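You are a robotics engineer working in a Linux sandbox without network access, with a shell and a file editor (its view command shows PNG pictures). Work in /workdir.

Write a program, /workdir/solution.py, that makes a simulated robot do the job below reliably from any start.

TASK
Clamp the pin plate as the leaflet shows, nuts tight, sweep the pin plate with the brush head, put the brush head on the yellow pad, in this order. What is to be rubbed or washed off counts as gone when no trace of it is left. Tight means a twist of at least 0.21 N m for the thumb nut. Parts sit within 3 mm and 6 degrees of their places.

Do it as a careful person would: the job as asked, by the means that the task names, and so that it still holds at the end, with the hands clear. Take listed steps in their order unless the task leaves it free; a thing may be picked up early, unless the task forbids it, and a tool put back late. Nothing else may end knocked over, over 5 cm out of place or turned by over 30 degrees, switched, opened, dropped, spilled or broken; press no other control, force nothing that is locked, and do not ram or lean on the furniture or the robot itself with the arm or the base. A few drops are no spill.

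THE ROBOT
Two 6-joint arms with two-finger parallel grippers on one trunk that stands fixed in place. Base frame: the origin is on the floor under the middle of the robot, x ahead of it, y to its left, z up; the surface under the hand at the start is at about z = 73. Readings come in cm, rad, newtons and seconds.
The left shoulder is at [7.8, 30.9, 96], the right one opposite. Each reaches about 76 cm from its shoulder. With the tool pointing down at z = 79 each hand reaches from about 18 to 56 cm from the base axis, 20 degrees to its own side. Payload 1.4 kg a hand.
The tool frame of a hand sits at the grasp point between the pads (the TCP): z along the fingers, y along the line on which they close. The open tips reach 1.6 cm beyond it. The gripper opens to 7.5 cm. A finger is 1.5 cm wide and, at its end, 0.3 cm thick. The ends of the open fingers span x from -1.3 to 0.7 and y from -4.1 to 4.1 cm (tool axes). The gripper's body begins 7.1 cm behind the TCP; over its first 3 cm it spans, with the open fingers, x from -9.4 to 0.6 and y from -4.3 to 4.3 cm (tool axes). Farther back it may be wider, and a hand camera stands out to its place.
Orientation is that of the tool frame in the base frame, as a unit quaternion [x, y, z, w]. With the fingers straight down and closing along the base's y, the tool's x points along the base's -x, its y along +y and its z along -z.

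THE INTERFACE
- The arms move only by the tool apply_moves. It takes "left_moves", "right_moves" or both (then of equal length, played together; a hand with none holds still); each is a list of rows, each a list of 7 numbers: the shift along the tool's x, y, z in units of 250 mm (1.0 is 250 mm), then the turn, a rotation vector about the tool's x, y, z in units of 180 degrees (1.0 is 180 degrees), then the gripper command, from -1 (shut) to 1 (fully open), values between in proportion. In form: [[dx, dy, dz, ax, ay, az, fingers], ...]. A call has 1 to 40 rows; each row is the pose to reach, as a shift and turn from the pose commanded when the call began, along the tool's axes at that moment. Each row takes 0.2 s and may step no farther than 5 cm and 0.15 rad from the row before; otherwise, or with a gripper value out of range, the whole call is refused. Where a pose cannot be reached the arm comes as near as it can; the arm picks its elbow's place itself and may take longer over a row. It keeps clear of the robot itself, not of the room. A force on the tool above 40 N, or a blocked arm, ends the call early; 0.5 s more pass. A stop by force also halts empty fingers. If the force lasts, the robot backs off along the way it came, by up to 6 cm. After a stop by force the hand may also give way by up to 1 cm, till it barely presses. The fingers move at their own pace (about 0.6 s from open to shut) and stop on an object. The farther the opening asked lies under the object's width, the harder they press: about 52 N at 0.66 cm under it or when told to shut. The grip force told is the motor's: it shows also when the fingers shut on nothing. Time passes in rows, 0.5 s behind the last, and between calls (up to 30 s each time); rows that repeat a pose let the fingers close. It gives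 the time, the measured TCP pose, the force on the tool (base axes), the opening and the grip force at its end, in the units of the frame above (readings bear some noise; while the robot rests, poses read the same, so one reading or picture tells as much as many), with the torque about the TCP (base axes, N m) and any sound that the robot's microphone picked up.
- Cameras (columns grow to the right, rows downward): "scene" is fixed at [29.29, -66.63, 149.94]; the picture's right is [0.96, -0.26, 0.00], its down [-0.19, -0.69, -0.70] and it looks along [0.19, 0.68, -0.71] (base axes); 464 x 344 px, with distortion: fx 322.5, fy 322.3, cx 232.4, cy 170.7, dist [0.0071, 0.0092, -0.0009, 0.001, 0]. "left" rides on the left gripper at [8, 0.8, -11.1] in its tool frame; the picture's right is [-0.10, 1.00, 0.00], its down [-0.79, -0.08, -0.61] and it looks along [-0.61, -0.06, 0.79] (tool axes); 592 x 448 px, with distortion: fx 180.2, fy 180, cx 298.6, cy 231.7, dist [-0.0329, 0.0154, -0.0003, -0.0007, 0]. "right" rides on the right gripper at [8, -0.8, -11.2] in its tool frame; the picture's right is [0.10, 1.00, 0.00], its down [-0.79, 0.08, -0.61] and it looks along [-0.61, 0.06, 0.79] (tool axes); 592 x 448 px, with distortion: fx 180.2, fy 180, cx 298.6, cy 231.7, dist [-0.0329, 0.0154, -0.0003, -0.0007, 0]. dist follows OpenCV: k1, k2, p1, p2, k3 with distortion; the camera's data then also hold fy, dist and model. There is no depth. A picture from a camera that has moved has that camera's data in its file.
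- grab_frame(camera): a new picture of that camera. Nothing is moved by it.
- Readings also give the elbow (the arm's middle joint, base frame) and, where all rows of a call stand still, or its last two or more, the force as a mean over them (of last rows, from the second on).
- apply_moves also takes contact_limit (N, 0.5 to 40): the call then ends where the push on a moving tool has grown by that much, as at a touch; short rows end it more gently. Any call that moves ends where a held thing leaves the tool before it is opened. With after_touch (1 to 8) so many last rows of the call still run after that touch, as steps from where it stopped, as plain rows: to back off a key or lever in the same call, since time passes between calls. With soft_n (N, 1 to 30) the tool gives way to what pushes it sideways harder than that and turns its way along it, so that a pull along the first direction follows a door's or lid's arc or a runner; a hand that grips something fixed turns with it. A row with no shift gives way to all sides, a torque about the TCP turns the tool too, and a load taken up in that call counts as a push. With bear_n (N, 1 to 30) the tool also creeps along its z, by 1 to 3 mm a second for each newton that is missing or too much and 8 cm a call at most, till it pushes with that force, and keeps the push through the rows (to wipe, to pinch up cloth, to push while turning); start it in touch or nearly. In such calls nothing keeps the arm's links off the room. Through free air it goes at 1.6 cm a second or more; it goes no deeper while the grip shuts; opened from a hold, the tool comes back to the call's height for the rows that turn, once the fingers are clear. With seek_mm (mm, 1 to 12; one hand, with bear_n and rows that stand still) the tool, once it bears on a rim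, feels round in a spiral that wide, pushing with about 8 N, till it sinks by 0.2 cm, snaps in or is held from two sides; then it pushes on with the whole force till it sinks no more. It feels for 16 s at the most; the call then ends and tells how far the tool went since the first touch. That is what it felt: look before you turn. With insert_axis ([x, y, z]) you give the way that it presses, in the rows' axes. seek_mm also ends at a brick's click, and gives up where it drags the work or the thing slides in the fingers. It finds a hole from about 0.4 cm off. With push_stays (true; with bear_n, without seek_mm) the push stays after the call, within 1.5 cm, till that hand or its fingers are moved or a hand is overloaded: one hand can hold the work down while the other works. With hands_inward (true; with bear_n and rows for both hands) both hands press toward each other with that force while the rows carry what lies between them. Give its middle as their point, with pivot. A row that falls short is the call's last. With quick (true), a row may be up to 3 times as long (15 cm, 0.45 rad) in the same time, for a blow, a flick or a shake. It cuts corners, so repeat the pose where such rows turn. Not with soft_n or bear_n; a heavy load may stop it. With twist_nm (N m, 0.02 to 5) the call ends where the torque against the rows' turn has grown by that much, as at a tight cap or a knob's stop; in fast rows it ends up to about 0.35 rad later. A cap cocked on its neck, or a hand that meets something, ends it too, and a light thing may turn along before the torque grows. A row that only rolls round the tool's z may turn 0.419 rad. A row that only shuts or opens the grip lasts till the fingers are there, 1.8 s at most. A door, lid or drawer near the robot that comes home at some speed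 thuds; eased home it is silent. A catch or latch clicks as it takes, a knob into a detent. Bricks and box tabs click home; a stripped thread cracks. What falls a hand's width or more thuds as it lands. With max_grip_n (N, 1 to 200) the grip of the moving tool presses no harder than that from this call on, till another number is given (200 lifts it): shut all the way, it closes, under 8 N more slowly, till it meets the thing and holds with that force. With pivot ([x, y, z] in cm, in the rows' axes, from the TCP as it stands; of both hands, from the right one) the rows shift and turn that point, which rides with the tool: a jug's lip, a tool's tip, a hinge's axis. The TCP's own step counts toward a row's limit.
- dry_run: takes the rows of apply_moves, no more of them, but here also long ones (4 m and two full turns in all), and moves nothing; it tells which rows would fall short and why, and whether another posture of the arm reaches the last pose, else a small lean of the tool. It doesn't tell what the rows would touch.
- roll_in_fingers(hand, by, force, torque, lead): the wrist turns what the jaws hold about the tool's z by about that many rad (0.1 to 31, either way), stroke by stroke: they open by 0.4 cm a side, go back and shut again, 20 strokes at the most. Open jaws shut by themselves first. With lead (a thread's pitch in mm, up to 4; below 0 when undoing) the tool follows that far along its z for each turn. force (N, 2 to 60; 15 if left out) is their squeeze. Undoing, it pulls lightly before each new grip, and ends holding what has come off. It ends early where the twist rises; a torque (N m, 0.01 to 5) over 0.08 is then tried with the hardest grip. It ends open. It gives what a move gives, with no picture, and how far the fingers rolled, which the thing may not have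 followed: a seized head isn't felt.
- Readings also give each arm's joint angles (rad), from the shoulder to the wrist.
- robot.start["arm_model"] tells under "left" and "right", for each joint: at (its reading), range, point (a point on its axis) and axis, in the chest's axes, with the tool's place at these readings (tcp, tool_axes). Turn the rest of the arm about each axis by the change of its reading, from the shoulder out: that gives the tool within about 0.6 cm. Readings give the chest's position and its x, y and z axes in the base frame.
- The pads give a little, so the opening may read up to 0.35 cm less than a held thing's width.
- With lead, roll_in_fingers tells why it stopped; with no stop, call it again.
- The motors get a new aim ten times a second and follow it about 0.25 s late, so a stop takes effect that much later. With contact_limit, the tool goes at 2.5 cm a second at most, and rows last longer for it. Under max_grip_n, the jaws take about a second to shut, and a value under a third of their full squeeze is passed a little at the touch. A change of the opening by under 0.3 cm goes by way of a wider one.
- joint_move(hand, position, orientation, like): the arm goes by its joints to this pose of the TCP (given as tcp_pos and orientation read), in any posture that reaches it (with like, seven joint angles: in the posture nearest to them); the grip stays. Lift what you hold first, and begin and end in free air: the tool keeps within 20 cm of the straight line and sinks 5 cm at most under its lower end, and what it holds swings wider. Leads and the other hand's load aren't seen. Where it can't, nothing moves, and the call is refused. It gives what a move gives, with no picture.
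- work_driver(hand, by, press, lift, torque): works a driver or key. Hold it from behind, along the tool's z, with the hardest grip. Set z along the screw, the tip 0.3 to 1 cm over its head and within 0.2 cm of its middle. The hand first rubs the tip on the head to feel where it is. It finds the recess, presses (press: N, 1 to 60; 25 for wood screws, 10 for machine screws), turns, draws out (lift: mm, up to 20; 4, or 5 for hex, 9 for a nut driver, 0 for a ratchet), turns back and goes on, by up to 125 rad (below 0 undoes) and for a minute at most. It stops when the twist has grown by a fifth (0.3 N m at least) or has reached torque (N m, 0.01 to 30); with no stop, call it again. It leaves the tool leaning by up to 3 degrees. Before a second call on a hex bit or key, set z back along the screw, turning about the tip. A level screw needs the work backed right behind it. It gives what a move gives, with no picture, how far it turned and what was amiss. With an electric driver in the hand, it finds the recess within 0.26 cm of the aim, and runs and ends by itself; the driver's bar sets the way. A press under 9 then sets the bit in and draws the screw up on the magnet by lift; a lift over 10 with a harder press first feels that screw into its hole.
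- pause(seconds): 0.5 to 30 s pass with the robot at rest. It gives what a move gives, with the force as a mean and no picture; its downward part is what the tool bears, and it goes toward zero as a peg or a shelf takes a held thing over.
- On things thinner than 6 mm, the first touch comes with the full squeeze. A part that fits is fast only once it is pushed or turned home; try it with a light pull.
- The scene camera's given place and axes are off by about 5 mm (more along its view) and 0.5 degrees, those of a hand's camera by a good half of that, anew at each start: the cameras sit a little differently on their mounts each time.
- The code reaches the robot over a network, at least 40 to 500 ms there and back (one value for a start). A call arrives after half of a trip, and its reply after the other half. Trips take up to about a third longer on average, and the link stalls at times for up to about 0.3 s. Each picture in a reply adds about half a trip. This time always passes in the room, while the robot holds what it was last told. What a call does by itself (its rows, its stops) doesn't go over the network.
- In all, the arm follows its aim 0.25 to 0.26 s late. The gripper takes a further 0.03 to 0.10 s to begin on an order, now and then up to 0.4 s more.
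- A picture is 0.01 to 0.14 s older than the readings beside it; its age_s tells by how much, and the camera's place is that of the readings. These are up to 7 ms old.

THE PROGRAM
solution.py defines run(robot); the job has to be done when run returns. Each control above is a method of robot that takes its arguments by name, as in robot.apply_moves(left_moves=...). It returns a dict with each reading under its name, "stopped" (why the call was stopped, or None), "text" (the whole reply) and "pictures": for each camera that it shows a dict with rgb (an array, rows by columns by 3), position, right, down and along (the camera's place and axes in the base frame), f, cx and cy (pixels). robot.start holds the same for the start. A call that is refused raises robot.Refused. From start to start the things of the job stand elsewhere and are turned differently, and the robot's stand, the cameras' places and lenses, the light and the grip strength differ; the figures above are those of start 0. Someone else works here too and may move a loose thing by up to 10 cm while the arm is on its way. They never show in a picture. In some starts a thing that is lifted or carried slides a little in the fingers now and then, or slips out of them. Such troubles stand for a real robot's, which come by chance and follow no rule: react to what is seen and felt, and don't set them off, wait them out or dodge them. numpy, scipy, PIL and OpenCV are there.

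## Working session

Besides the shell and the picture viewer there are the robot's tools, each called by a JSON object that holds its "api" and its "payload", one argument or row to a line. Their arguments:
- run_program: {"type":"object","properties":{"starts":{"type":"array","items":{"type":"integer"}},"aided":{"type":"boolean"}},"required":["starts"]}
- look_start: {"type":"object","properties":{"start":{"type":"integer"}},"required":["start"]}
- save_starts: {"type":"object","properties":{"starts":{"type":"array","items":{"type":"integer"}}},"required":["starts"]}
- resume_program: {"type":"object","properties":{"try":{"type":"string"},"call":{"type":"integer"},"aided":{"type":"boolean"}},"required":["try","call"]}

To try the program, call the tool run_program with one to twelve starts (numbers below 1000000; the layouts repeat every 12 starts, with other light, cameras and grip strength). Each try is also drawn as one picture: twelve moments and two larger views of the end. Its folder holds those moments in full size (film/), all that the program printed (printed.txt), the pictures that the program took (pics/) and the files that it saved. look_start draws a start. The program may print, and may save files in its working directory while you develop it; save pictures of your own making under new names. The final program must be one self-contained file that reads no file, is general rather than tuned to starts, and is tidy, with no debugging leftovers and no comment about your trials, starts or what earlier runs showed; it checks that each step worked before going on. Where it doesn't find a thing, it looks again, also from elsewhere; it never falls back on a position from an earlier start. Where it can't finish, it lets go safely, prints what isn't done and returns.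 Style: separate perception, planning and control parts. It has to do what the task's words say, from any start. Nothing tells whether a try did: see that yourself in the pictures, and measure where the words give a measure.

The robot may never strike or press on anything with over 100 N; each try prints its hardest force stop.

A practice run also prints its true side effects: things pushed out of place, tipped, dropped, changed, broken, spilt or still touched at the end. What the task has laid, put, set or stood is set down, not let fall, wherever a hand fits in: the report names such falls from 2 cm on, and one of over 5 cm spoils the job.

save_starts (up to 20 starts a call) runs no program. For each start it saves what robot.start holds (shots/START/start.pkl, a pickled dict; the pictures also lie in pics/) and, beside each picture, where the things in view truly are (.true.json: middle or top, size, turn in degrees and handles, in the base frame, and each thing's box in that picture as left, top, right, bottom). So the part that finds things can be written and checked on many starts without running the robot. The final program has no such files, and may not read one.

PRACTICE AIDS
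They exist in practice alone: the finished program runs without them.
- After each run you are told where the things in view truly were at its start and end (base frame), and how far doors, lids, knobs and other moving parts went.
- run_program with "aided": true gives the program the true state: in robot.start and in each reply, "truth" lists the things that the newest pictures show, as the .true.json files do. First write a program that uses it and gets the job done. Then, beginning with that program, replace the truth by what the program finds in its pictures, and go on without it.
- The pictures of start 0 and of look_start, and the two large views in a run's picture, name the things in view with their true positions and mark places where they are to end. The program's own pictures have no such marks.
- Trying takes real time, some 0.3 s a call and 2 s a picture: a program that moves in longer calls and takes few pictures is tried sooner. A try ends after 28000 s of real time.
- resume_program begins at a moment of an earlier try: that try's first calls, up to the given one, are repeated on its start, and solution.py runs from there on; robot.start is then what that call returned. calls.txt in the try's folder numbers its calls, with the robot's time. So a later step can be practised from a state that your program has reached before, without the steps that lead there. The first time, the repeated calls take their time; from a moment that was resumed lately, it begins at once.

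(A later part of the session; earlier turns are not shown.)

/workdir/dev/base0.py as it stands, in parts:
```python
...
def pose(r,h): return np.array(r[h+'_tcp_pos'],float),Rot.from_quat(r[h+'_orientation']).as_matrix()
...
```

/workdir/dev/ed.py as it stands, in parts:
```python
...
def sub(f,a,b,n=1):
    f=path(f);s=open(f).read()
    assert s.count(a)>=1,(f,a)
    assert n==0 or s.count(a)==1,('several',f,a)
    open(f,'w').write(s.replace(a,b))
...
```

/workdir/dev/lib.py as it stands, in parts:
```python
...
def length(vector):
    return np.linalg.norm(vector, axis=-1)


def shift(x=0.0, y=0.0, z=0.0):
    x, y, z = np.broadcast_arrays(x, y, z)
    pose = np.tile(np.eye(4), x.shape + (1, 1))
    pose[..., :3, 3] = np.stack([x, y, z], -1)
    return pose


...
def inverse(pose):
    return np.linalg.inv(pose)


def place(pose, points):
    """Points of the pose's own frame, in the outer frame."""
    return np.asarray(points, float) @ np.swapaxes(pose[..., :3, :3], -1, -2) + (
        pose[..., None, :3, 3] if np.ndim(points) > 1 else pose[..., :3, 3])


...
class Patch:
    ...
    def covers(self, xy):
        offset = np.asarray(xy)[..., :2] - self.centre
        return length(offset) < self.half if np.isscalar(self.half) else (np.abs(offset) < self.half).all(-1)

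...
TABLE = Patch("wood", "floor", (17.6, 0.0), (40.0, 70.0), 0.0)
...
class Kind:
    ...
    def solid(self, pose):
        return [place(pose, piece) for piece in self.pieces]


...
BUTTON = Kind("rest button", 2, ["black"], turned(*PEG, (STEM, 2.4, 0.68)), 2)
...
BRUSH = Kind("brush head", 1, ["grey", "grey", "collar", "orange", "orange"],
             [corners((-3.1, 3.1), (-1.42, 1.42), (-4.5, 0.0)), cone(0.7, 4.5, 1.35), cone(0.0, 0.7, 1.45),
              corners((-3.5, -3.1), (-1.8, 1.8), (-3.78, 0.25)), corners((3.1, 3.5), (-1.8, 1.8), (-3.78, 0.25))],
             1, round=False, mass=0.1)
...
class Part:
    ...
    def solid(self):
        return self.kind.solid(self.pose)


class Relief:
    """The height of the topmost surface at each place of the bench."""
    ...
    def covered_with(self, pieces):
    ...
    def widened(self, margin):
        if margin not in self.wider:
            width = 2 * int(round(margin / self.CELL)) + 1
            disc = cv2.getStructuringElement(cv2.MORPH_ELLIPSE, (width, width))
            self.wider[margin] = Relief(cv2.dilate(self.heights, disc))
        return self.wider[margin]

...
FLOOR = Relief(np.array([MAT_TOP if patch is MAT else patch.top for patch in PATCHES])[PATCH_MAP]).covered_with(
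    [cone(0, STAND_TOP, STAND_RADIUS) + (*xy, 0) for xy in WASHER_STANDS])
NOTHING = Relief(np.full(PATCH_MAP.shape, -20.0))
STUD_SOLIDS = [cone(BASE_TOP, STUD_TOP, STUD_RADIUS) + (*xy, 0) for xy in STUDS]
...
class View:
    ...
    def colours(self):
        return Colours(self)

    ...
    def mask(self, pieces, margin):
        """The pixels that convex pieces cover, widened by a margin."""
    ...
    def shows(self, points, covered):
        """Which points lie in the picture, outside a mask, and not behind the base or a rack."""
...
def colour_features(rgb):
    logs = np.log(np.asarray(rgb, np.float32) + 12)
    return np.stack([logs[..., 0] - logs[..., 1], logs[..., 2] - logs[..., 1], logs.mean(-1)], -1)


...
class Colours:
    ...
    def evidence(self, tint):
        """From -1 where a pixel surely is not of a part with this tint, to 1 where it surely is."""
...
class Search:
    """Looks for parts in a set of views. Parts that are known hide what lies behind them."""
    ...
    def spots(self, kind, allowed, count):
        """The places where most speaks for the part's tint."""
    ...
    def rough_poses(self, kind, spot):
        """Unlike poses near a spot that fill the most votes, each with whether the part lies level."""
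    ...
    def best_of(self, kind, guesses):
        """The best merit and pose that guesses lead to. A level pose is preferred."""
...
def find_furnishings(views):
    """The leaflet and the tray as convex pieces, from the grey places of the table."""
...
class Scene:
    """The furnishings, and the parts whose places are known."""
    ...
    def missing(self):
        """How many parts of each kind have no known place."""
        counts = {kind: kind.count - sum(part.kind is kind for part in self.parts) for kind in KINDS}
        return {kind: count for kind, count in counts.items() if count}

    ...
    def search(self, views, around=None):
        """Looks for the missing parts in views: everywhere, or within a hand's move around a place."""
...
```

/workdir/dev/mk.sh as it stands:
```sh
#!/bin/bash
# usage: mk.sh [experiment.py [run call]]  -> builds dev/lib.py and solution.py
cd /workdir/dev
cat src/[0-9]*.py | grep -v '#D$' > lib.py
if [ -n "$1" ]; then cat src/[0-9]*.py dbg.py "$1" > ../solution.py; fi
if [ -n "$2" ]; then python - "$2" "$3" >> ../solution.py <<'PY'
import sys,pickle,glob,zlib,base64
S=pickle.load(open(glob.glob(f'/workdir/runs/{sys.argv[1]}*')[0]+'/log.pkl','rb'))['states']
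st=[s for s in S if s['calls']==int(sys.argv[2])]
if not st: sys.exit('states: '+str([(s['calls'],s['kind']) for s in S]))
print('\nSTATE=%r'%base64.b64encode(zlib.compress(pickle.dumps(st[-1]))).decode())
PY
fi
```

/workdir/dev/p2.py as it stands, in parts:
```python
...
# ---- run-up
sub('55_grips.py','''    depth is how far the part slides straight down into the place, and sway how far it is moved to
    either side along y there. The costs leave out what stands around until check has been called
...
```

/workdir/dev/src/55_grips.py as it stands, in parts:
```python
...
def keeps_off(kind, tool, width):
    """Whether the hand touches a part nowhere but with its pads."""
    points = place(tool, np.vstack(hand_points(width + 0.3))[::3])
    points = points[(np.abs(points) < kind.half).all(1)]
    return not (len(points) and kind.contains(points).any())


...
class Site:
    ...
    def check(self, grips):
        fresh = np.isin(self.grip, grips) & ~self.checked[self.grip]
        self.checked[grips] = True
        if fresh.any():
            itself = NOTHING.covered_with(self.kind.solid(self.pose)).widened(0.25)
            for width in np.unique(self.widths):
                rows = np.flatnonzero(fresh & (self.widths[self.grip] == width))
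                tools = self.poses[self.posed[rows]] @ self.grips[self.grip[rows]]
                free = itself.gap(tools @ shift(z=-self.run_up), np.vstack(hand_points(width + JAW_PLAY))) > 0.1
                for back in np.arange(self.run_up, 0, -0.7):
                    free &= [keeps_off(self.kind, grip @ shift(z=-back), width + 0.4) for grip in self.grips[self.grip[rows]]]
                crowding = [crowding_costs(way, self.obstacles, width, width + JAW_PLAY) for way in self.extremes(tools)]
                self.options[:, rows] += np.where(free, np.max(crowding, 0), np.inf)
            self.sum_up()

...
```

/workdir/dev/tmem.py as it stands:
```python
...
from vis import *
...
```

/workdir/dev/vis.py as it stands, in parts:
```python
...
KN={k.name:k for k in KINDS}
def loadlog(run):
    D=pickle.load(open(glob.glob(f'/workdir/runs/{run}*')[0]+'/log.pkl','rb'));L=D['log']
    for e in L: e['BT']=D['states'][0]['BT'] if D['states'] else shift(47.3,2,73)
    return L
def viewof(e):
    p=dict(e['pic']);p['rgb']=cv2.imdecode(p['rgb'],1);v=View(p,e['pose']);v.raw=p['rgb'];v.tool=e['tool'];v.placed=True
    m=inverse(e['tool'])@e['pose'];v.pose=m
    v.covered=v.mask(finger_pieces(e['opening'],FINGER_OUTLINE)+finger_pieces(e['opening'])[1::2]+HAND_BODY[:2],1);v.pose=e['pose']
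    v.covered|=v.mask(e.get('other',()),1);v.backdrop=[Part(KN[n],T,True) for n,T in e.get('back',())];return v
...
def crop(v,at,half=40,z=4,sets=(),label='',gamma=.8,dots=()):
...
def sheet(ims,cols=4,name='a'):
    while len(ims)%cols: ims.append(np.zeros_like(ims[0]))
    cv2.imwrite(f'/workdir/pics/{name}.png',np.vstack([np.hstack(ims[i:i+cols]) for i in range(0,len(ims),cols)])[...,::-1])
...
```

```bash
cd /workdir/dev; cat ed.py tplan.py dbg.py e0.py sm.py vis.py tdet.py tmem.py
```

```text
import os
def path(f): return '/workdir/dev/'+('src/' if f[0].isdigit() else '')+f
def sub(f,a,b,n=1):
    f=path(f);s=open(f).read()
    assert s.count(a)>=1,(f,a)
    assert n==0 or s.count(a)==1,('several',f,a)
    open(f,'w').write(s.replace(a,b))
def between(f,a,b,new):
    f=path(f);s=open(f).read();i=s.index(a);j=s.index(b,i) if b else len(s)
    open(f,'w').write(s[:i]+new+s[j:])
from vis import *
import sys,time
SH={3:-5,6:-5,7:-5,8:-10}
def BT(s): return shift(47.3,2+SH.get(s%12,0),73)
def layout(L):
    s=Scene();s.furnishings,P=pickle.load(open(f'det{L}.pkl','rb'));s.parts=[Part(KN[n],T) for n,T in P]
    if L==5:
        s.parts=[p for p in s.parts if length(p.pose[:2,3]-(-9,50))>4]+[Part(BRUSH,shift(-8.35,48,1.7)@turn('z',np.arctan2(.9,-.43)+np.pi/2)@turn('x',np.pi/2))]
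    for p in s.parts:
        if p.kind in(PLATE,STRAP) and p.pose[2,2]<0: p.pose=p.pose@turn('x',np.pi)
    M=[ArmModel(h,BT(L)) for h in SIDES]
    for m in M: m.anchor=np.array([0,.8,1.2,1,0,0])
    return s,M
if __name__=='__main__':
  for L in map(int,sys.argv[1:]):
    sc,M=layout(L);print('== L',L,'strokes',[[len(turning_stroke(m,on_stud(NUT,s,NUT_LEVEL).pose[:3,3])) for m in M] for s in STUDS]);PL=Planner(sc,M)
    for goals in leaflet_steps()+[[sweeping_goal()]]:
        for _ in range(9):
            G=[g for g in goals if g.part is None];P=[p for p in sc.parts if p.kind is goals[0].kind and not p.fitted]
            if not G or not P: break
            t=time.time();m=PL.next_action(P,G)
            if m is None: print('   NO PLAN',P[0].kind.name,[(p.pose[:3,3],p.pose[:3,2]) for p in P],f'{time.time()-t:.1f}s');[setattr(p,'fitted',True) or setattr(p,'pose',g.pose) for p,g in zip(P,G)];break
            if isinstance(m,Shove): print('SHOVE',m.part.kind.name,SIDES[m.arm],round(m.cost,1),m.part.pose[:3,3],m.end[:3,3],desc(m.tools[0]),f'{time.time()-t:.1f}s');m.part.pose=m.end;continue
            if m.cost>11 or not m.goal or len(sys.argv)==2: print(f'{m.part.kind.name:14s}{SIDES[m.arm]:6s}{m.cost:5.1f}',m.part.pose[:3,3].round(1),desc(m.start@m.grip),f'w{m.width:.1f} ->',m.end[:3,3].round(1),desc(m.end@m.grip),'' if m.goal else 'STOP',f'{time.time()-t:.1f}s',flush=True)
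            m.part.pose=m.target.pose
            if m.goal: m.goal.part=m.part;m.part.fitted=True;m.part.pose=m.goal.pose
    if m and m.goal and m.goal.sway:
        o=PL.onward(m,pad_goals());print('   onward',o and (round(o.cost,1),bool(o.goal)))


import pickle, time, traceback, base64, zlib, copy
np.set_printoptions(precision=2,suppress=True,linewidth=200)
LOG=[];CTX={'calls':0,'truth':None,'time':0,'t0':time.time(),'states':[]}
D=np.radians;NOTES=open('notes.txt','w')
KN={k.name:k for k in KINDS}
def TP(x,y,z,heading=0,lean=0): return shift(x,y,z)@tool_turn(D(heading),D(lean))
class Counting:
    def __init__(s,robot): s.r=robot;s.start=robot.start;s.Refused=robot.Refused;CTX['truth']=robot.start.get('truth')
    def __getattr__(s,n):
        f=getattr(s.r,n)
        def g(**kw):
            CTX['calls']+=1;r=f(**kw)
            if r.get('truth') and n=='grab_frame':
                names={t['name'] for t in r['truth']};CTX['truth']=r['truth']+([t for t in CTX['truth'] or [] if t['name'] not in names and CTX.get('last')==CTX['calls']-1]);CTX['last']=CTX['calls']
            CTX['time']=r.get('time',CTX['time'])
            if r.get('stopped') and 'contact_limit' not in kw and 'twist_nm' not in kw: note('      stopped:',r['stopped'],r.get('left_opening'),r.get('right_opening'))
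            for l in r['text'].split('\n'):
                if 'sound' in l or 'heard' in l: note('      sound:',l[:100])
            return r
        return g
def true_place(kind,near):
    c=[(place(inverse(CTX['BT']),t['centre']),t['tilt']) for t in CTX['truth'] or [] if t['name']==kind.name]
    return min(c,key=lambda e:length(e[0]-near),default=None)
def note(*a,step=None,miss=None,pose=None,kind=None,quiet=False):
    s=' '.join(map(str,a))
    if miss is not None: s+=f' {miss.round(1)}'
    if step is not None: s+=f' mm {(step[:3]*10).round(1)} deg {np.degrees(step[3:]).round(1)}'
    if pose is not None:
        if LOG: LOG[-1].setdefault('pieces',[]).append((s,kind.solid(pose)))
        t=true_place(kind,pose[:3,3]);s+=f' at {pose[:3,3].round(1)} tilt {np.degrees(np.arccos(pose[2,2].clip(-1,1))):.0f}'
        if t is not None and length(t[0]-pose[:3,3])<4:
            s+=f' | err mm {((pose[:3,3]-t[0])*10).round(1)} true tilt {t[1]}';quiet=quiet and length(t[0]-pose[:3,3])<.2
    if not quiet: NOTES.write(f"{CTX['calls']:4d} p{len(LOG)-1:<3d} {s}\n");NOTES.flush()
def keep(arm,view,pic,other=()):
    pic=dict(pic);pic['rgb']=cv2.imencode('.png',np.asarray(pic['rgb']))[1]
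    LOG.append(dict(pose=view.pose,tool=view.tool,side=arm.side,opening=arm.opening,pic=pic,share=view.share,reading=arm.reading,truth=CTX['truth'],hold=arm.hold,held=arm.held and arm.held.kind.name,calls=CTX['calls'],other=other,back=[(p.kind.name,p.pose) for p in view.backdrop]))
    if not view.placed: note('   low share',round(view.share,2),joints_for(arm.side,arm.reading))
def desc(T): return f'lean{np.degrees(np.arccos(-T[2,2])):3.0f} hd{np.degrees(np.arctan2(-T[0,1],T[1,1])):5.0f} pit{np.degrees(np.arcsin(-T[2,0])):4.0f} jaw{np.degrees(np.arcsin(T[2,1])):4.0f}'
def describe(m):
    h=f"== t={CTX['time']:.0f} real={time.time()-CTX['t0']:.0f}"
    if m is None:
        note(h,'NO PLAN');CTX['noplan']=CTX.get('noplan',0)+1
        if CTX['noplan']>2: raise KeyboardInterrupt
    elif isinstance(m,Shove): note(h,'SHOVE',SIDES[m.arm],m.part.kind.name,m.part.pose[:3,3],m.end[:3,3],desc(m.tools[0]))
    else: note(h,f'{m.part.kind.name} {SIDES[m.arm]} {m.cost:.1f}',m.part.pose[:3,3].round(1),desc(m.start@m.grip),'->',m.end[:3,3].round(1),desc(m.end@m.grip),'' if m.goal else 'STOP')
def checkpoint(job):
    H=job.hands;CTX['job']=job
    st=dict(calls=CTX['calls'],pics=len(LOG),BT=CTX['BT'],furn=job.scene.furnishings,parts=[(p.kind.name,p.pose,p.fitted) for p in job.scene.parts],lenses=[(v.size,v.focal,v.centre,v.lens,v.covered) for v in H.lenses.values()],
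      arms=[dict(model=copy.deepcopy(a.model.__dict__),command=a.command,grip=a.grip,parked=a.parked) for a in H.arms],swept=job.swept,kind='')
    CTX['states'].append(st)
    if time.time()-CTX['t0']>CTX.get('limit',5400): raise KeyboardInterrupt
def dump(): pickle.dump(dict(log=LOG,states=CTX['states']),open('log.pkl','wb'))
PlainJob=Job;plain_run=run
def Job(robot):
    robot=Counting(robot)
    if 'STATE' not in globals():
        B=first_bench_pose(robot.start);CTX['BT']=shift(47.3,2.0+5*round((B[1,3]-2)/5),73)
        return PlainJob(robot)
    st=pickle.loads(zlib.decompress(base64.b64decode(STATE)));CTX['BT']=st['BT'];CTX['calls']=st['calls']
    r=robot.r.pause(seconds=.5);CTX['calls']+=1;robot.start=r
    H=Hands.__new__(Hands);H.arms=[Arm(robot,h,st['BT']) for h in SIDES];H.scene=Scene();H.first_views=[];H.surveys=1;H.searched=True
    H.scene.furnishings=st['furn'];H.scene.parts=[Part(KN[n],T,f) for n,T,f in st['parts']]
    for p in H.scene.parts: p.merit=1
    for a,s in zip(H.arms,st['arms']):
        a.model.__dict__.update(s['model']);a.command=s['command'];a.grip=s['grip'];a.parked=s['parked']
    H.planner=Planner(H.scene,[a.model for a in H.arms]);H.lenses={}
    for a,l in zip(H.arms,st['lenses']):
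        v=H.lenses[a]=View.__new__(View);v.size,v.focal,v.centre,v.lens,v.covered=l;v.image=np.zeros(v.covered.shape+(3,),'f4')
    plain=globals()['Hands'];globals()['Hands']=lambda robot:H;job=PlainJob(robot);globals()['Hands']=plain;job.swept=st.get('swept',False)
    for g in sum(job.leaflet,[]): g.part=next((p for p in job.scene.parts if p.fitted and p.kind is g.kind and length((p.pose-g.pose)[:2,3])<.5),None)
    if 'prepare' in globals(): prepare(job)
    return job
def run(robot):
    try: plain_run(robot);note('== END t=%.0f real=%.0f'%(CTX['time'],time.time()-CTX['t0']))
    except (Exception,KeyboardInterrupt): print(traceback.format_exc()[-300:]);note('!CRASH',traceback.format_exc())
    finally: dump()

"""compact summary of notes.txt: one line per action"""
import sys,glob,re
for pat in sys.argv[1:]:
  for d in sorted(glob.glob(f'/workdir/runs/{pat}*')):
    print('#',d.split('/')[-1]);cur='';last=None
    def flush():
        global last
        key=re.sub(r'^\s*\d+ p\d+ ','',cur)
        if cur and key!=last: print(cur)
        last=key
    for l in open(d+'/notes.txt'):
        l=re.sub(r' +',' ',l.strip());m=re.match(r'(\d+) (p-?\d+) (.*)',l)
        if not m: continue
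        c,p,t=m.groups()
        if t.startswith('=='):
            flush();g=re.match(r'== t=\d+ real=\d+ \w+ (\w+) (\w)\w+ [\d.]+ (\[.*?\]) lean ?(\d+).*-> (\[.*?\]) lean ?(\d+).*?(STOP)?$',t)
            cur=f'{c} {p} '+(f"{g[1]} {g[2]} ({','.join(str(round(float(x))) for x in g[3][1:-1].split()[:2])}) {g[4]}>{g[6]}{' STOP' if g[7] else ''}" if g else re.sub(r'== t=\d+ real=\d+ ','',t)[:90])
        elif t.startswith('in hand'):
            g=re.match(r'in hand (\d) .*mm (\[.*?\]) deg (\[.*?\]) at .* tilt (\d+)(?: \| err mm \[(.*?)\] true tilt (\d+))?',t)
            n=lambda s:sum(float(x)**2 for x in s.strip('[]').split())**.5
            cur+=f" |{'1v ' if g[1]=='1' else ''}d{n(g[2]):.0f}/{n(g[3]):.0f}"+(f" e{n(' '.join(g[5].split()[:2])):.1f} t{g[4]}/{g[6]}" if g[5] else '')
        elif t.startswith(('lowered','rocked')): cur+=f" {t[0].upper()}{t.split()[2]}"
        elif t.startswith('sits'): g=re.search(r'rating (\S+) agreement (\S+)',t);cur+=f' ok{g[1]},{g[2]}'
        elif t.startswith(('SETBACK','stopped','sound','!')): cur+=' !'+t.replace('SETBACK ','')[:70]
        elif t.startswith('low share'): cur+=f' ls{t.split()[2]}' if float(t.split()[2])<.42 else ''
    flush()
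import pickle,glob,numpy as np,cv2
from lib import *
np.set_printoptions(precision=2,suppress=True,linewidth=200)
KN={k.name:k for k in KINDS}
def loadlog(run):
    D=pickle.load(open(glob.glob(f'/workdir/runs/{run}*')[0]+'/log.pkl','rb'));L=D['log']
    for e in L: e['BT']=D['states'][0]['BT'] if D['states'] else shift(47.3,2,73)
    return L
def viewof(e):
    p=dict(e['pic']);p['rgb']=cv2.imdecode(p['rgb'],1);v=View(p,e['pose']);v.raw=p['rgb'];v.tool=e['tool'];v.placed=True
    m=inverse(e['tool'])@e['pose'];v.pose=m
    v.covered=v.mask(finger_pieces(e['opening'],FINGER_OUTLINE)+finger_pieces(e['opening'])[1::2]+HAND_BODY[:2],1);v.pose=e['pose']
    v.covered|=v.mask(e.get('other',()),1);v.backdrop=[Part(KN[n],T,True) for n,T in e.get('back',())];return v
def truths(e,name): return [(place(inverse(e['BT']),t['centre']),t) for t in e['truth'] or [] if t['name']==name]
def crop(v,at,half=40,z=4,sets=(),label='',gamma=.8,dots=()):
    c=np.round(v.project(np.array(at,float))).astype(int) if len(at)==3 else np.array(at)
    M=np.array([[z,0,-z*(c[0]-half)+z/2-.5],[0,z,-z*(c[1]-half)+z/2-.5]],float)
    im=cv2.warpAffine((255*(v.raw/255.)**gamma).astype(np.uint8),M,(2*half*z,2*half*z),flags=cv2.INTER_CUBIC)
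    for pieces,col in zip(sets,[(255,0,255),(0,255,0),(255,255,0),(0,255,255)]):
        pts,_=silhouette(v,pieces,1.5)
        for p in v.project(pts)@M[:,:2].T+M[:,2]: cv2.circle(im,tuple(np.round(p).astype(int)),1,col,-1)
    for d in dots: cv2.circle(im,tuple(np.round(M[:,:2]@v.project(np.array(d,float))+M[:,2]).astype(int)),2,(255,0,0),-1)
    cv2.putText(im,label,(3,14),0,.45,(255,255,0),1);return im
def sheet(ims,cols=4,name='a'):
    while len(ims)%cols: ims.append(np.zeros_like(ims[0]))
    cv2.imwrite(f'/workdir/pics/{name}.png',np.vstack([np.hstack(ims[i:i+cols]) for i in range(0,len(ims),cols)])[...,::-1])
def loadstate(run,call=None):
    S=pickle.load(open(glob.glob(f'/workdir/runs/{run}*')[0]+'/log.pkl','rb'))['states']
    st=S[-1] if call is None else [s for s in S if s['calls']==call][-1]
    sc=Scene();sc.furnishings=st['furn'];sc.parts=[Part(KN[n],T,f) for n,T,f in st['parts']]
    ms=[ArmModel(h,st['BT']) for h in SIDES]
    for m,a in zip(ms,st['arms']): m.__dict__.update(a['model'])
    steps=leaflet_steps()
    for g in sum(steps,[]): g.part=next((p for p in sc.parts if p.fitted and p.kind is g.kind and length((p.pose-g.pose)[:2,3])<.5),None)
    return sc,ms,steps
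def desc(T): return f'lean{np.degrees(np.arccos(-T[2,2])):3.0f} hd{np.degrees(np.arctan2(-T[0,1],T[1,1])):5.0f} pit{np.degrees(np.arcsin(-T[2,0])):4.0f} jaw{np.degrees(np.arcsin(T[2,1])):4.0f}'
from truthdb import *
PO=pickle.load(open('po.pkl','rb'))
def detect(V):
    F=find_furnishings(V);room=FLOOR.covered_with(F);allowed=(room.widened(.6).heights==FLOOR.widened(.6).heights)&TABLE.covers(Relief.PLACES)&(Relief.PLACES[...,0]<30)&(Relief.PLACES[...,1]<60)&(Relief.PLACES[...,1]>F[1][-1,1])
    S=Search(V,FLOOR,room);parts=[]
    for k in KINDS: parts+=S.find(k,k.count,allowed)
    return F,parts,S
if __name__=='__main__':
  for L in map(int,sys.argv[1:]):
    V=load(f'011_start{24+L}');t=time.time();F,parts,S=detect(V);print('L',L,len(parts),f'{time.time()-t:.1f}s',F[0][0],F[1][-1],'min rating',np.round(min(p.rating for p in parts),2))
    pickle.dump((F,[(p.kind.name,p.pose) for p in parts]),open(f'det{L}.pkl','wb'))
    print('    brush',parts[0].pose[:3,3],parts[0].pose[:3,2]) if L in(1,2,5,7) else 0
    for p in parts:
        c=[(length(T[:3,3]-p.pose[:3,3]),T,tl) for n,T,tl in PO[L] if n==p.kind.name];tilt=np.degrees(np.arccos(p.pose[2,2].clip(-1,1)))
        d,T,tl=min(c,key=lambda e:e[0]) if c else (99,None,0)
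        dt=abs(tilt-tl);dt=min(dt,abs(180-tilt-tl)) if p.kind.reversible else dt
        if (d>.15 and p.kind not in(NUT,BRUSH)) or (d<5 and d>.15) or (dt>3 and (d<5 or p.kind is not BRUSH)) or p.rating<.85: print('   ',p.kind.name,p.pose[:3,3],f'tilt {tilt:.0f} rating {p.rating:.2f}',f'err {d:.2f} true tilt {tl}' if d<5 else 'no truth')
    for n,T,tl in PO[L]:
        if not any(p.kind.name==n and length(T[:3,3]-p.pose[:3,3])<1 for p in parts): print('    MISSED',n,T[:3,3],tl)
import resource,time,sys
t0=time.time()
from vis import *
rss('import')
L=loadlog('026_start42')[:16];rss('log')
V=[viewof(e) for e in L];rss('views')
sc=Scene();sc.furnishings=find_furnishings(V);rss('furn')
sc.search(V);rss('search')
del V;rss('del')
sc,ms,steps=loadstate('026_start42',67);rss('state')
P=Planner(sc,ms)
for g in steps[:7]:
    m=P.next_action([p for p in sc.loose() if p.kind is g[0].kind],[x for x in g if not x.part]);rss(g[0].kind.name)
```

```bash
cd /workdir/dev; cp -r src src_bak6; python - <<'E'
from ed import *
sub('55_grips.py',"""                    free &= [keeps_off(self.kind, grip @ shift(z=-back), width + 0.4) for grip in self.grips[self.grip[rows]]]
""","""                    backed = self.grips[self.grip[rows]] @ shift(z=-back)
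                    free &= np.array([keeps_off(self.kind, grip, width + 0.4) for grip in backed], bool)
""")
E
./mk.sh e0.py; export OMP_NUM_THREADS=1; (timeout 550 python tplan.py 1 0 3 2 > a.txt 2>&1 &) ; timeout 550 python tplan.py 4 6 9 10 11 > b.txt 2>&1; sleep 20; cat a.txt b.txt
```

```text
== L 1 strokes [[32, 0], [0, 32]]
SHOVE strap clamp right 19.2 [ 19.37 -27.42   0.6 ] [ 18.09 -25.86   0.6 ] lean 35 hd    1 pit  35 jaw   0 1.8s
strap clamp   right  26.8 [ 18.1 -25.9   0.6] lean 20 hd    4 pit  20 jaw   0 w2.3 -> [-13.5  16.5   1.4] lean 20 hd   30 pit  20 jaw   0 STOP 2.2s
brush head    left   21.6 [18.6 -0.5  3.5] lean 32 hd  -85 pit  11 jaw  29 w4.8 -> [-13.5  31.5   2.6] lean 15 hd   -0 pit  15 jaw   0 STOP 4.5s
   onward (np.float32(5.8), True)
== L 0 strokes [[32, 0], [0, 32]]
SHOVE strap clamp right 18.4 [ 19.06 -24.47   0.6 ] [ 17.63 -23.05   0.6 ] lean 35 hd   69 pit  30 jaw -17 1.8s
strap clamp   right  26.2 [ 17.6 -23.1   0.6] lean 20 hd   10 pit  20 jaw   0 w2.3 -> [-13.5  16.5   1.4] lean 20 hd   30 pit  20 jaw   0 STOP 2.2s
   onward (np.float32(0.9), True)
== L 3 strokes [[32, 0], [0, 32]]
rest button   left   27.2 [19.1 20.7  0.7] lean 30 hd    9 pit  30 jaw   0 w1.4 -> [-4.5  4.5  4.5] lean 30 hd  -30 pit  30 jaw   0 STOP 22.7s
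rest button   left   32.2 [-3.  45.4  1.2] lean 30 hd   95 pit -30 jaw   0 w1.4 -> [ -6.  -12.    4.5] lean 60 hd  -60 pit  60 jaw   0 STOP 10.5s
strap clamp   right  16.6 [ -4.2 -22.4   1.4] lean  0 hd  -90 pit  -0 jaw  -0 w2.3 -> [-13.5   9.    1.4] lean  0 hd   -0 pit   0 jaw   0 STOP 2.6s
   onward (np.float32(3.5), True)
== L 2 strokes [[32, 0], [0, 32]]
heel post     right  12.7 [  4.1 -32.1   1.9] lean 38 hd   99 pit  34 jaw -15 w2.1 -> [  0.  -13.4   5. ] lean 55 hd  -90 pit -55 jaw   0  7.3s
buffer sleeve right  15.4 [  3.1 -36.    1.7] lean  0 hd   47 pit  -0 jaw  -0 w1.8 -> [-15.    6.    1.7] lean  0 hd   60 pit   0 jaw   0 STOP 15.9s
strap clamp   right  16.6 [ -4.2 -22.4   1.4] lean  0 hd  -90 pit   0 jaw  -0 w2.3 -> [-13.5  -9.    1.4] lean  0 hd   -0 pit   0 jaw   0 STOP 2.6s
brush head    left   22.7 [20.2  7.6  1.6] lean 48 hd  -64 pit  48 jaw  -4 w4.8 -> [-13.5  13.5   2.6] lean 50 hd   -0 pit  50 jaw   0 STOP 2.6s
   onward (np.float32(6.4), True)
== L 4 strokes [[32, 0], [0, 32]]
strap clamp   right  16.0 [ -4.2 -35.1   1.4] lean 20 hd  -90 pit -20 jaw  -0 w2.3 -> [-15.   -9.    1.4] lean 20 hd   90 pit -20 jaw   0 STOP 2.9s
   onward (np.float32(0.9), True)
== L 6 strokes [[32, 0], [0, 32]]
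stop pin      left   19.1 [17.2 27.1  0.9] lean 25 hd   -1 pit  25 jaw  -0 w1.8 -> [-15.   33.    1.7] lean 25 hd   90 pit  25 jaw   0 STOP 9.2s
strap clamp   right  17.5 [  3.4 -41.7   1.4] lean  0 hd  -21 pit   0 jaw  -0 w2.3 -> [-13.5   9.    1.4] lean  0 hd   -0 pit   0 jaw   0 STOP 1.9s
   onward (np.float32(3.5), True)
== L 9 strokes [[32, 0], [0, 32]]
strap clamp   right  16.6 [ -4.2 -22.4   1.4] lean  0 hd  -90 pit  -0 jaw  -0 w2.3 -> [-13.5  -9.    1.4] lean  0 hd   -0 pit   0 jaw   0 STOP 2.8s
   onward (np.float32(0.9), True)
== L 10 strokes [[32, 0], [0, 32]]
strap clamp   right  16.0 [ -4.2 -35.1   1.4] lean 20 hd  -90 pit -20 jaw  -0 w2.3 -> [-15.   -9.    1.4] lean 20 hd   90 pit -20 jaw   0 STOP 2.9s
   onward (np.float32(0.9), True)
== L 11 strokes [[32, 0], [0, 32]]
locating pin  left   23.6 [ 5.2 33.7  1.5] lean  0 hd   -5 pit   0 jaw  -0 w1.4 -> [-15.   15.    1.5] lean  0 hd  -90 pit   0 jaw   0 STOP 10.4s
locating pin  left   11.7 [-15.   15.    1.5] lean 35 hd  -90 pit -35 jaw   0 w1.4 -> [ 1.5 -5.8  4.3] lean 55 hd  -30 pit  55 jaw   0  0.2s
strap clamp   right  16.0 [ -4.2 -35.1   1.4] lean 20 hd  -90 pit -20 jaw  -0 w2.3 -> [-15.   -9.    1.4] lean 20 hd   90 pit -20 jaw   0 STOP 2.5s
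   onward (np.float32(3.2), True)
```

```bash
cd /workdir/dev; cat > tdet2.py <<'E'
"""first-survey detection on logged runs, against truth"""
from vis import *
import sys,time,lib
def alltruth(L,n=16):
    T={}
    for e in L[:n]:
        for t in e['truth'] or []:
            p=place(inverse(e['BT']),t['centre'])
            if not any(k[0]==t['name'] and length(p-v[0])<.5 for k,v in T.items()): T[(t['name'],len(T))]=(p,t['tilt'])
    return [(k[0],*v) for k,v in T.items()]
if __name__=='__main__':
  for r in sys.argv[1:]:
    L=loadlog(r)[:16];V=[viewof(e) for e in L if e['share']>=.3];t=time.time()
    sc=Scene();sc.furnishings=find_furnishings(V);sc.search(V);TT=[x for x in alltruth(L) if x[0] in KN]
    print(r,len(sc.parts),f'{time.time()-t:.0f}s',{k.name:n for k,n in sc.missing().items()})
    for p in sc.parts:
        d,tl=min([(length(q-p.pose[:3,3]),tl) for n,q,tl in TT if n==p.kind.name],default=(99,0));tilt=np.degrees(np.arccos(p.pose[2,2].clip(-1,1)))
        dt=abs(tilt-tl);dt=min(dt,abs(180-tilt-tl)) if p.kind.reversible else dt
        if d>.3 or dt>5: print('    ',p.kind.name,p.pose[:3,3].round(1),f'tilt {tilt:.0f}',f'err {d:.2f} true tilt {tl}' if d<5 else 'NO TRUTH')
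    for n,q,tl in TT:
        if not any(p.kind.name==n and length(q-p.pose[:3,3])<1 for p in sc.parts): print('     MISSED',n,q.round(1),tl)
E
ls ../runs | tail -22; export OMP_NUM_THREADS=1; timeout 550 python tdet2.py 026_start42
```

```text
018_start4
018_start9
019_start21
020_start21
021_start21
022_start21
023_start21
024_start21
025_start21
026_start36
026_start37
026_start38
026_start39
026_start40
026_start41
026_start42
026_start43
026_start44
026_start45
026_start46
026_start47
027_start39Traceback (most recent call last):
  File "/workdir/dev/tdet2.py", line 14, in <module>
    sc=Scene();sc.furnishings=find_furnishings(V);sc.search(V);TT=[x for x in alltruth(L) if x[0] in KN]
                                                                              ~~~~~~~~^^^
  File "/workdir/dev/tdet2.py", line 8, in alltruth
    p=place(inverse(e['BT']),t['centre'])
                             ~^^^^^^^^^^
KeyError: 'centre'
```

```bash
cd /workdir/dev; sed -i "s/        for t in e\['truth'\] or \[\]:/        for t in [t for t in e['truth'] or [] if 'centre' in t]:/" tdet2.py; ls ../runs/026*/log.pkl; export OMP_NUM_THREADS=1; timeout 550 python tdet2.py 026_start42
```

```text
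../runs/026_start36/log.pkl
../runs/026_start38/log.pkl
../runs/026_start39/log.pkl
../runs/026_start40/log.pkl
../runs/026_start42/log.pkl
../runs/026_start44/log.pkl
026_start42 17 27s {'brush head': 1}
     rest button [ 20.6 -56.    0.7] tilt 90 NO TRUTH
     MISSED rest button [10.7 37.6  2. ] 0
     MISSED brush head [12.2 19.6  5.3] 0
```

```bash
cd /workdir/dev; cat > t.py <<'E'
from tdet2 import *
L=loadlog('026_start42')[:16];V=[viewof(e) for e in L if e['share']>=.3]
F=find_furnishings(V);print(F)
region = TABLE.covers(Relief.PLACES) & (Relief.PLACES[..., 0] < 32) & (np.abs(Relief.PLACES[..., 1]) < 60)
region &= NOTHING.covered_with(F).widened(0.6).heights < -1
S=Search(V,FLOOR,FLOOR.covered_with(F+STUD_SOLIDS))
sp=S.spots(BRUSH,region,8);print(sp)
for s in sp[:6]:
    g=S.rough_poses(BRUSH,s);m,p=S.best_of(BRUSH,g);print(s,len(g),round(m,2),p is not None and (p[:3,3],p[:3,2]))
ims=[]
for at in [(12.2,19.6,4),(10.7,37.6,2)]:
  for v in sorted([v for v in V if v.shows(np.array([at]),v.covered)[0]],key=lambda v:length(v.eye-at))[:4]: ims.append(crop(v,at,45 if at[2]>3 else 22,4 if at[2]>3 else 8)[:352,:352])
sheet(ims)
E
export OMP_NUM_THREADS=1; python t.py
```

```text
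[array([[ 24.33, -14.62,   0.  ],
       [ 22.82,  28.35,   0.  ],
       [ 42.61, -13.98,   0.  ],
       [ 41.11,  28.99,   0.  ],
       [ 37.12, -14.18,  27.  ],
       [ 35.62,  28.8 ,  27.  ],
       [ 42.61, -13.98,  27.  ],
       [ 41.11,  28.99,  27.  ]]), array([[-18.05, -69.55,   0.  ],
       [-18.05, -69.55,   3.  ],
       [-18.05, -44.95,   0.  ],
       [-18.05, -44.95,   3.  ],
       [ 15.55, -69.55,   0.  ],
       [ 15.55, -69.55,   3.  ],
       [ 15.55, -44.95,   0.  ],
       [ 15.55, -44.95,   3.  ]])]
[array([ -9.88, -32.12]), array([  2.12, -30.25]), array([ 7.75, 47.38]), array([-2.38, 39.5 ]), array([10.75, 16.25]), array([11.5, 23. ])]
[ -9.88 -32.12] 0 -1 False
[  2.12 -30.25] 0 -1 False
[ 7.75 47.38] 0 -1 False
[-2.38 39.5 ] 0 -1 False
[10.75 16.25] 6 1.29 (array([12.22, 19.58,  5.31]), array([-0.  ,  0.01,  1.  ]))
[11.5 23. ] 6 1.29 (array([12.22, 19.58,  5.31]), array([-0.  ,  0.01,  1.  ]))
```

View /workdir/pics/a.png

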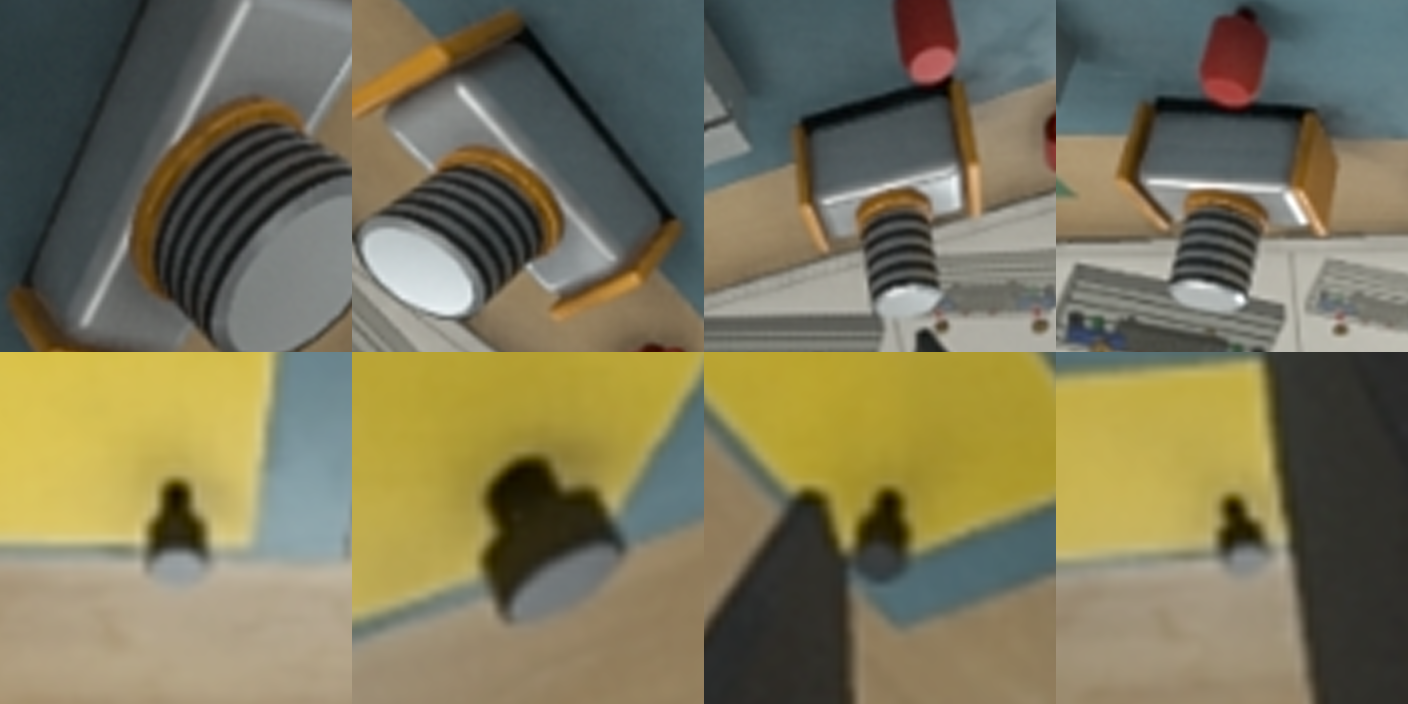

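```bash
cd /workdir/dev; cat > t.py <<'E'
from tdet2 import *
L=loadlog('026_start42')[:16];V=[viewof(e) for e in L if e['share']>=.3]
at=np.array((10.7,37.6,2))
for v in sorted([v for v in V if v.shows(np.array([at]),v.covered)[0]],key=lambda v:length(v.eye-at))[:4]:
    m=cv2.erode(v.mask(BUTTON.solid(shift(*at)),0),np.ones((3,3),np.uint8))>0
    f=v.colours.features[m];print(np.percentile(f,[10,30,50,70,90],axis=0).T.round(2).tolist(),v.colours.evidence('black')[m].mean(), colour_features(v.colours.bare[m]).mean(0))
E
export OMP_NUM_THREADS=1; python t.py
```

```text
[[-0.03, -0.01, 0.02, 0.13, 0.17], [-0.88, -0.68, -0.25, -0.03, 0.01], [3.29, 3.45, 3.91, 4.71, 4.87]] 0.13633111 [ 0.06 -0.59  4.69]
[[-0.03, 0.01, 0.11, 0.13, 0.18], [-0.86, -0.64, -0.48, -0.06, 0.02], [3.19, 3.45, 3.52, 4.35, 4.73]] 0.34195113 [ 0.05 -0.61  4.69]
[[-0.1, -0.02, 0.09, 0.16, 0.2], [-1.09, -0.87, -0.52, -0.1, 0.02], [3.16, 3.33, 3.65, 3.89, 3.95]] 0.4579059 [ 0.06 -0.86  4.69]
[[-0.01, 0.01, 0.04, 0.15, 0.19], [-0.91, -0.75, -0.26, -0.06, -0.01], [3.3, 3.56, 3.87, 4.48, 4.75]] 0.19859506 [ 0.07 -0.63  4.7 ]
```

```bash
cd /workdir/dev; export OMP_NUM_THREADS=1; python tmem.py; free -m; python - <<'E'
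import resource
def rss(t): print(t, resource.getrusage(0).ru_maxrss//1024)
import numpy;rss('np')
import cv2;rss('cv')
import scipy.spatial;rss('spatial')
from scipy.spatial.transform import Rotation;rss('rot')
from scipy.stats import qmc;rss('qmc')
import lib;rss('lib')
E
```

```text
import 163 MB peak 142 now 1.3s
log 163 MB peak 156 now 1.4s
views 217 MB peak 217 now 1.5s
furn 435 MB peak 422 now 4.8s
search 594 MB peak 595 now 29.4s
del 594 MB peak 540 now 29.4s
state 594 MB peak 540 now 29.4s
rest button 594 MB peak 540 now 29.4s
locating pin 594 MB peak 541 now 31.4s
stop pin 594 MB peak 541 now 32.6s
heel post 594 MB peak 541 now 34.9s
buffer sleeve 594 MB peak 541 now 38.9s
pin plate 594 MB peak 541 now 39.4s
strap clamp 594 MB peak 541 now 39.9s
               total        used        free      shared  buff/cache   available
Mem:            3984         334        3507          13         366        3649
Swap:              0           0           0
np 27
cv 42
spatial 77
rot 77
qmc 110
lib 175
```

```bash
cd /workdir/dev; grep -h "real=" ../runs/026_start40/notes.txt | cut -c1-70 | sed -n '1p;5p;10p;15p;$p'; grep -h "real=" ../runs/027_start39/notes.txt | cut -c1-70 | sed -n '1p;5p;$p'; python sm.py 026_start40
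```

```text
  30 p15  == t=50 real=150 rest button left 2.0 [ 3.7 41.3  2. ] lean 
 104 p39  == t=265 real=1068 stop pin left 0.1 [-6.5 40.7  2.7] lean 1
 205 p69  == t=519 real=1488 buffer sleeve right 2.9 [ 18.8 -10.7   1.
 304 p101 == t=755 real=1904 thick washer right 2.1 [ -9.9 -21.    1.9
    try: plain_run(robot);note('== END t=%.0f real=%.0f'%(CTX['time'],
    try: plain_run(robot);note('== END t=%.0f real=%.0f'%(CTX['time'],
    try: plain_run(robot);note('== END t=%.0f real=%.0f'%(CTX['time'],
# 026_start40
 !!surveyed {}
30 p15 button l (4,41) 5>5 |d1/1 L-0.00 ok0.55,0.69
48 p21 button l (11,14) 15>15 |d2/1 L-0.04 ok0.50,0.61
67 p27 pin l (13,9) 25>25 |d1/2 L0.04 ok0.48,0.67
86 p33 pin l (18,16) 30>30 |d1/1 L0.04 ok0.48,0.58
104 p39 pin l (-6,41) 10>10 |d1/3 L-0.03 ok0.80,0.71
124 p45 pin l (12,-2) 30>30 |d2/1 L0.03 ok0.52,0.63
142 p51 post r (1,-29) 0>0 |d2/2 L0.02 ok0.57,0.71
164 p57 post r (18,-29) 40>40 |d0/1 L0.04 ok0.13,0.76
185 p63 sleeve r (2,-41) 5>5 |d1/5 L3.76 R0.01 ok0.44,0.69
205 p69 sleeve r (19,-11) 40>40 |d1/1 L6.30 |d0/1 L-0.02 ok0.67,0.48
229 p77 plate r (9,-27) 20>20 |d0/0 L-0.03 ok0.42,0.58
248 p83 clamp r (-4,-35) 0>0 |d1/1 L0.06 ok0.74,0.54
267 p89 clamp r (-4,-22) 0>0 STOP |d1/0 L0.04
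285 p95 clamp l (-13,-6) 5>5 |d1/1 L0.05 ok0.72,0.70
304 p101 washer r (-10,-21) 0>0 |d1/0 L0.10 ok0.65,0.39
323 p107 washer r (-10,-26) 30>30 |d1/1 L-0.09 ok0.45,0.44
342 p113 nut r (-10,-32) 5>5 |d4/4 L0.69 |d0/2 L-0.00 ok0.80,0.42
368 p121 nut r (13,-14) 30>30 |d1/25 L-2.08 ok-0.73,0.20 ok-0.76,0.15 !!sought ['thumb nut'] [ 0. 10.2 10. ] {} !the thumb nut is not in its place
396 p130 nut l (-6,4) 10>10 |d1/4 L0.08 ok0.72,0.44
418 p136 == TIGHTEN left 32 !!h0.60 at [ 0. 10.2 9.8] tilt 0 | err mm [ 0. 0. -1.5] true tilt 0 !!CRASH Traceback (most recent call last):
```

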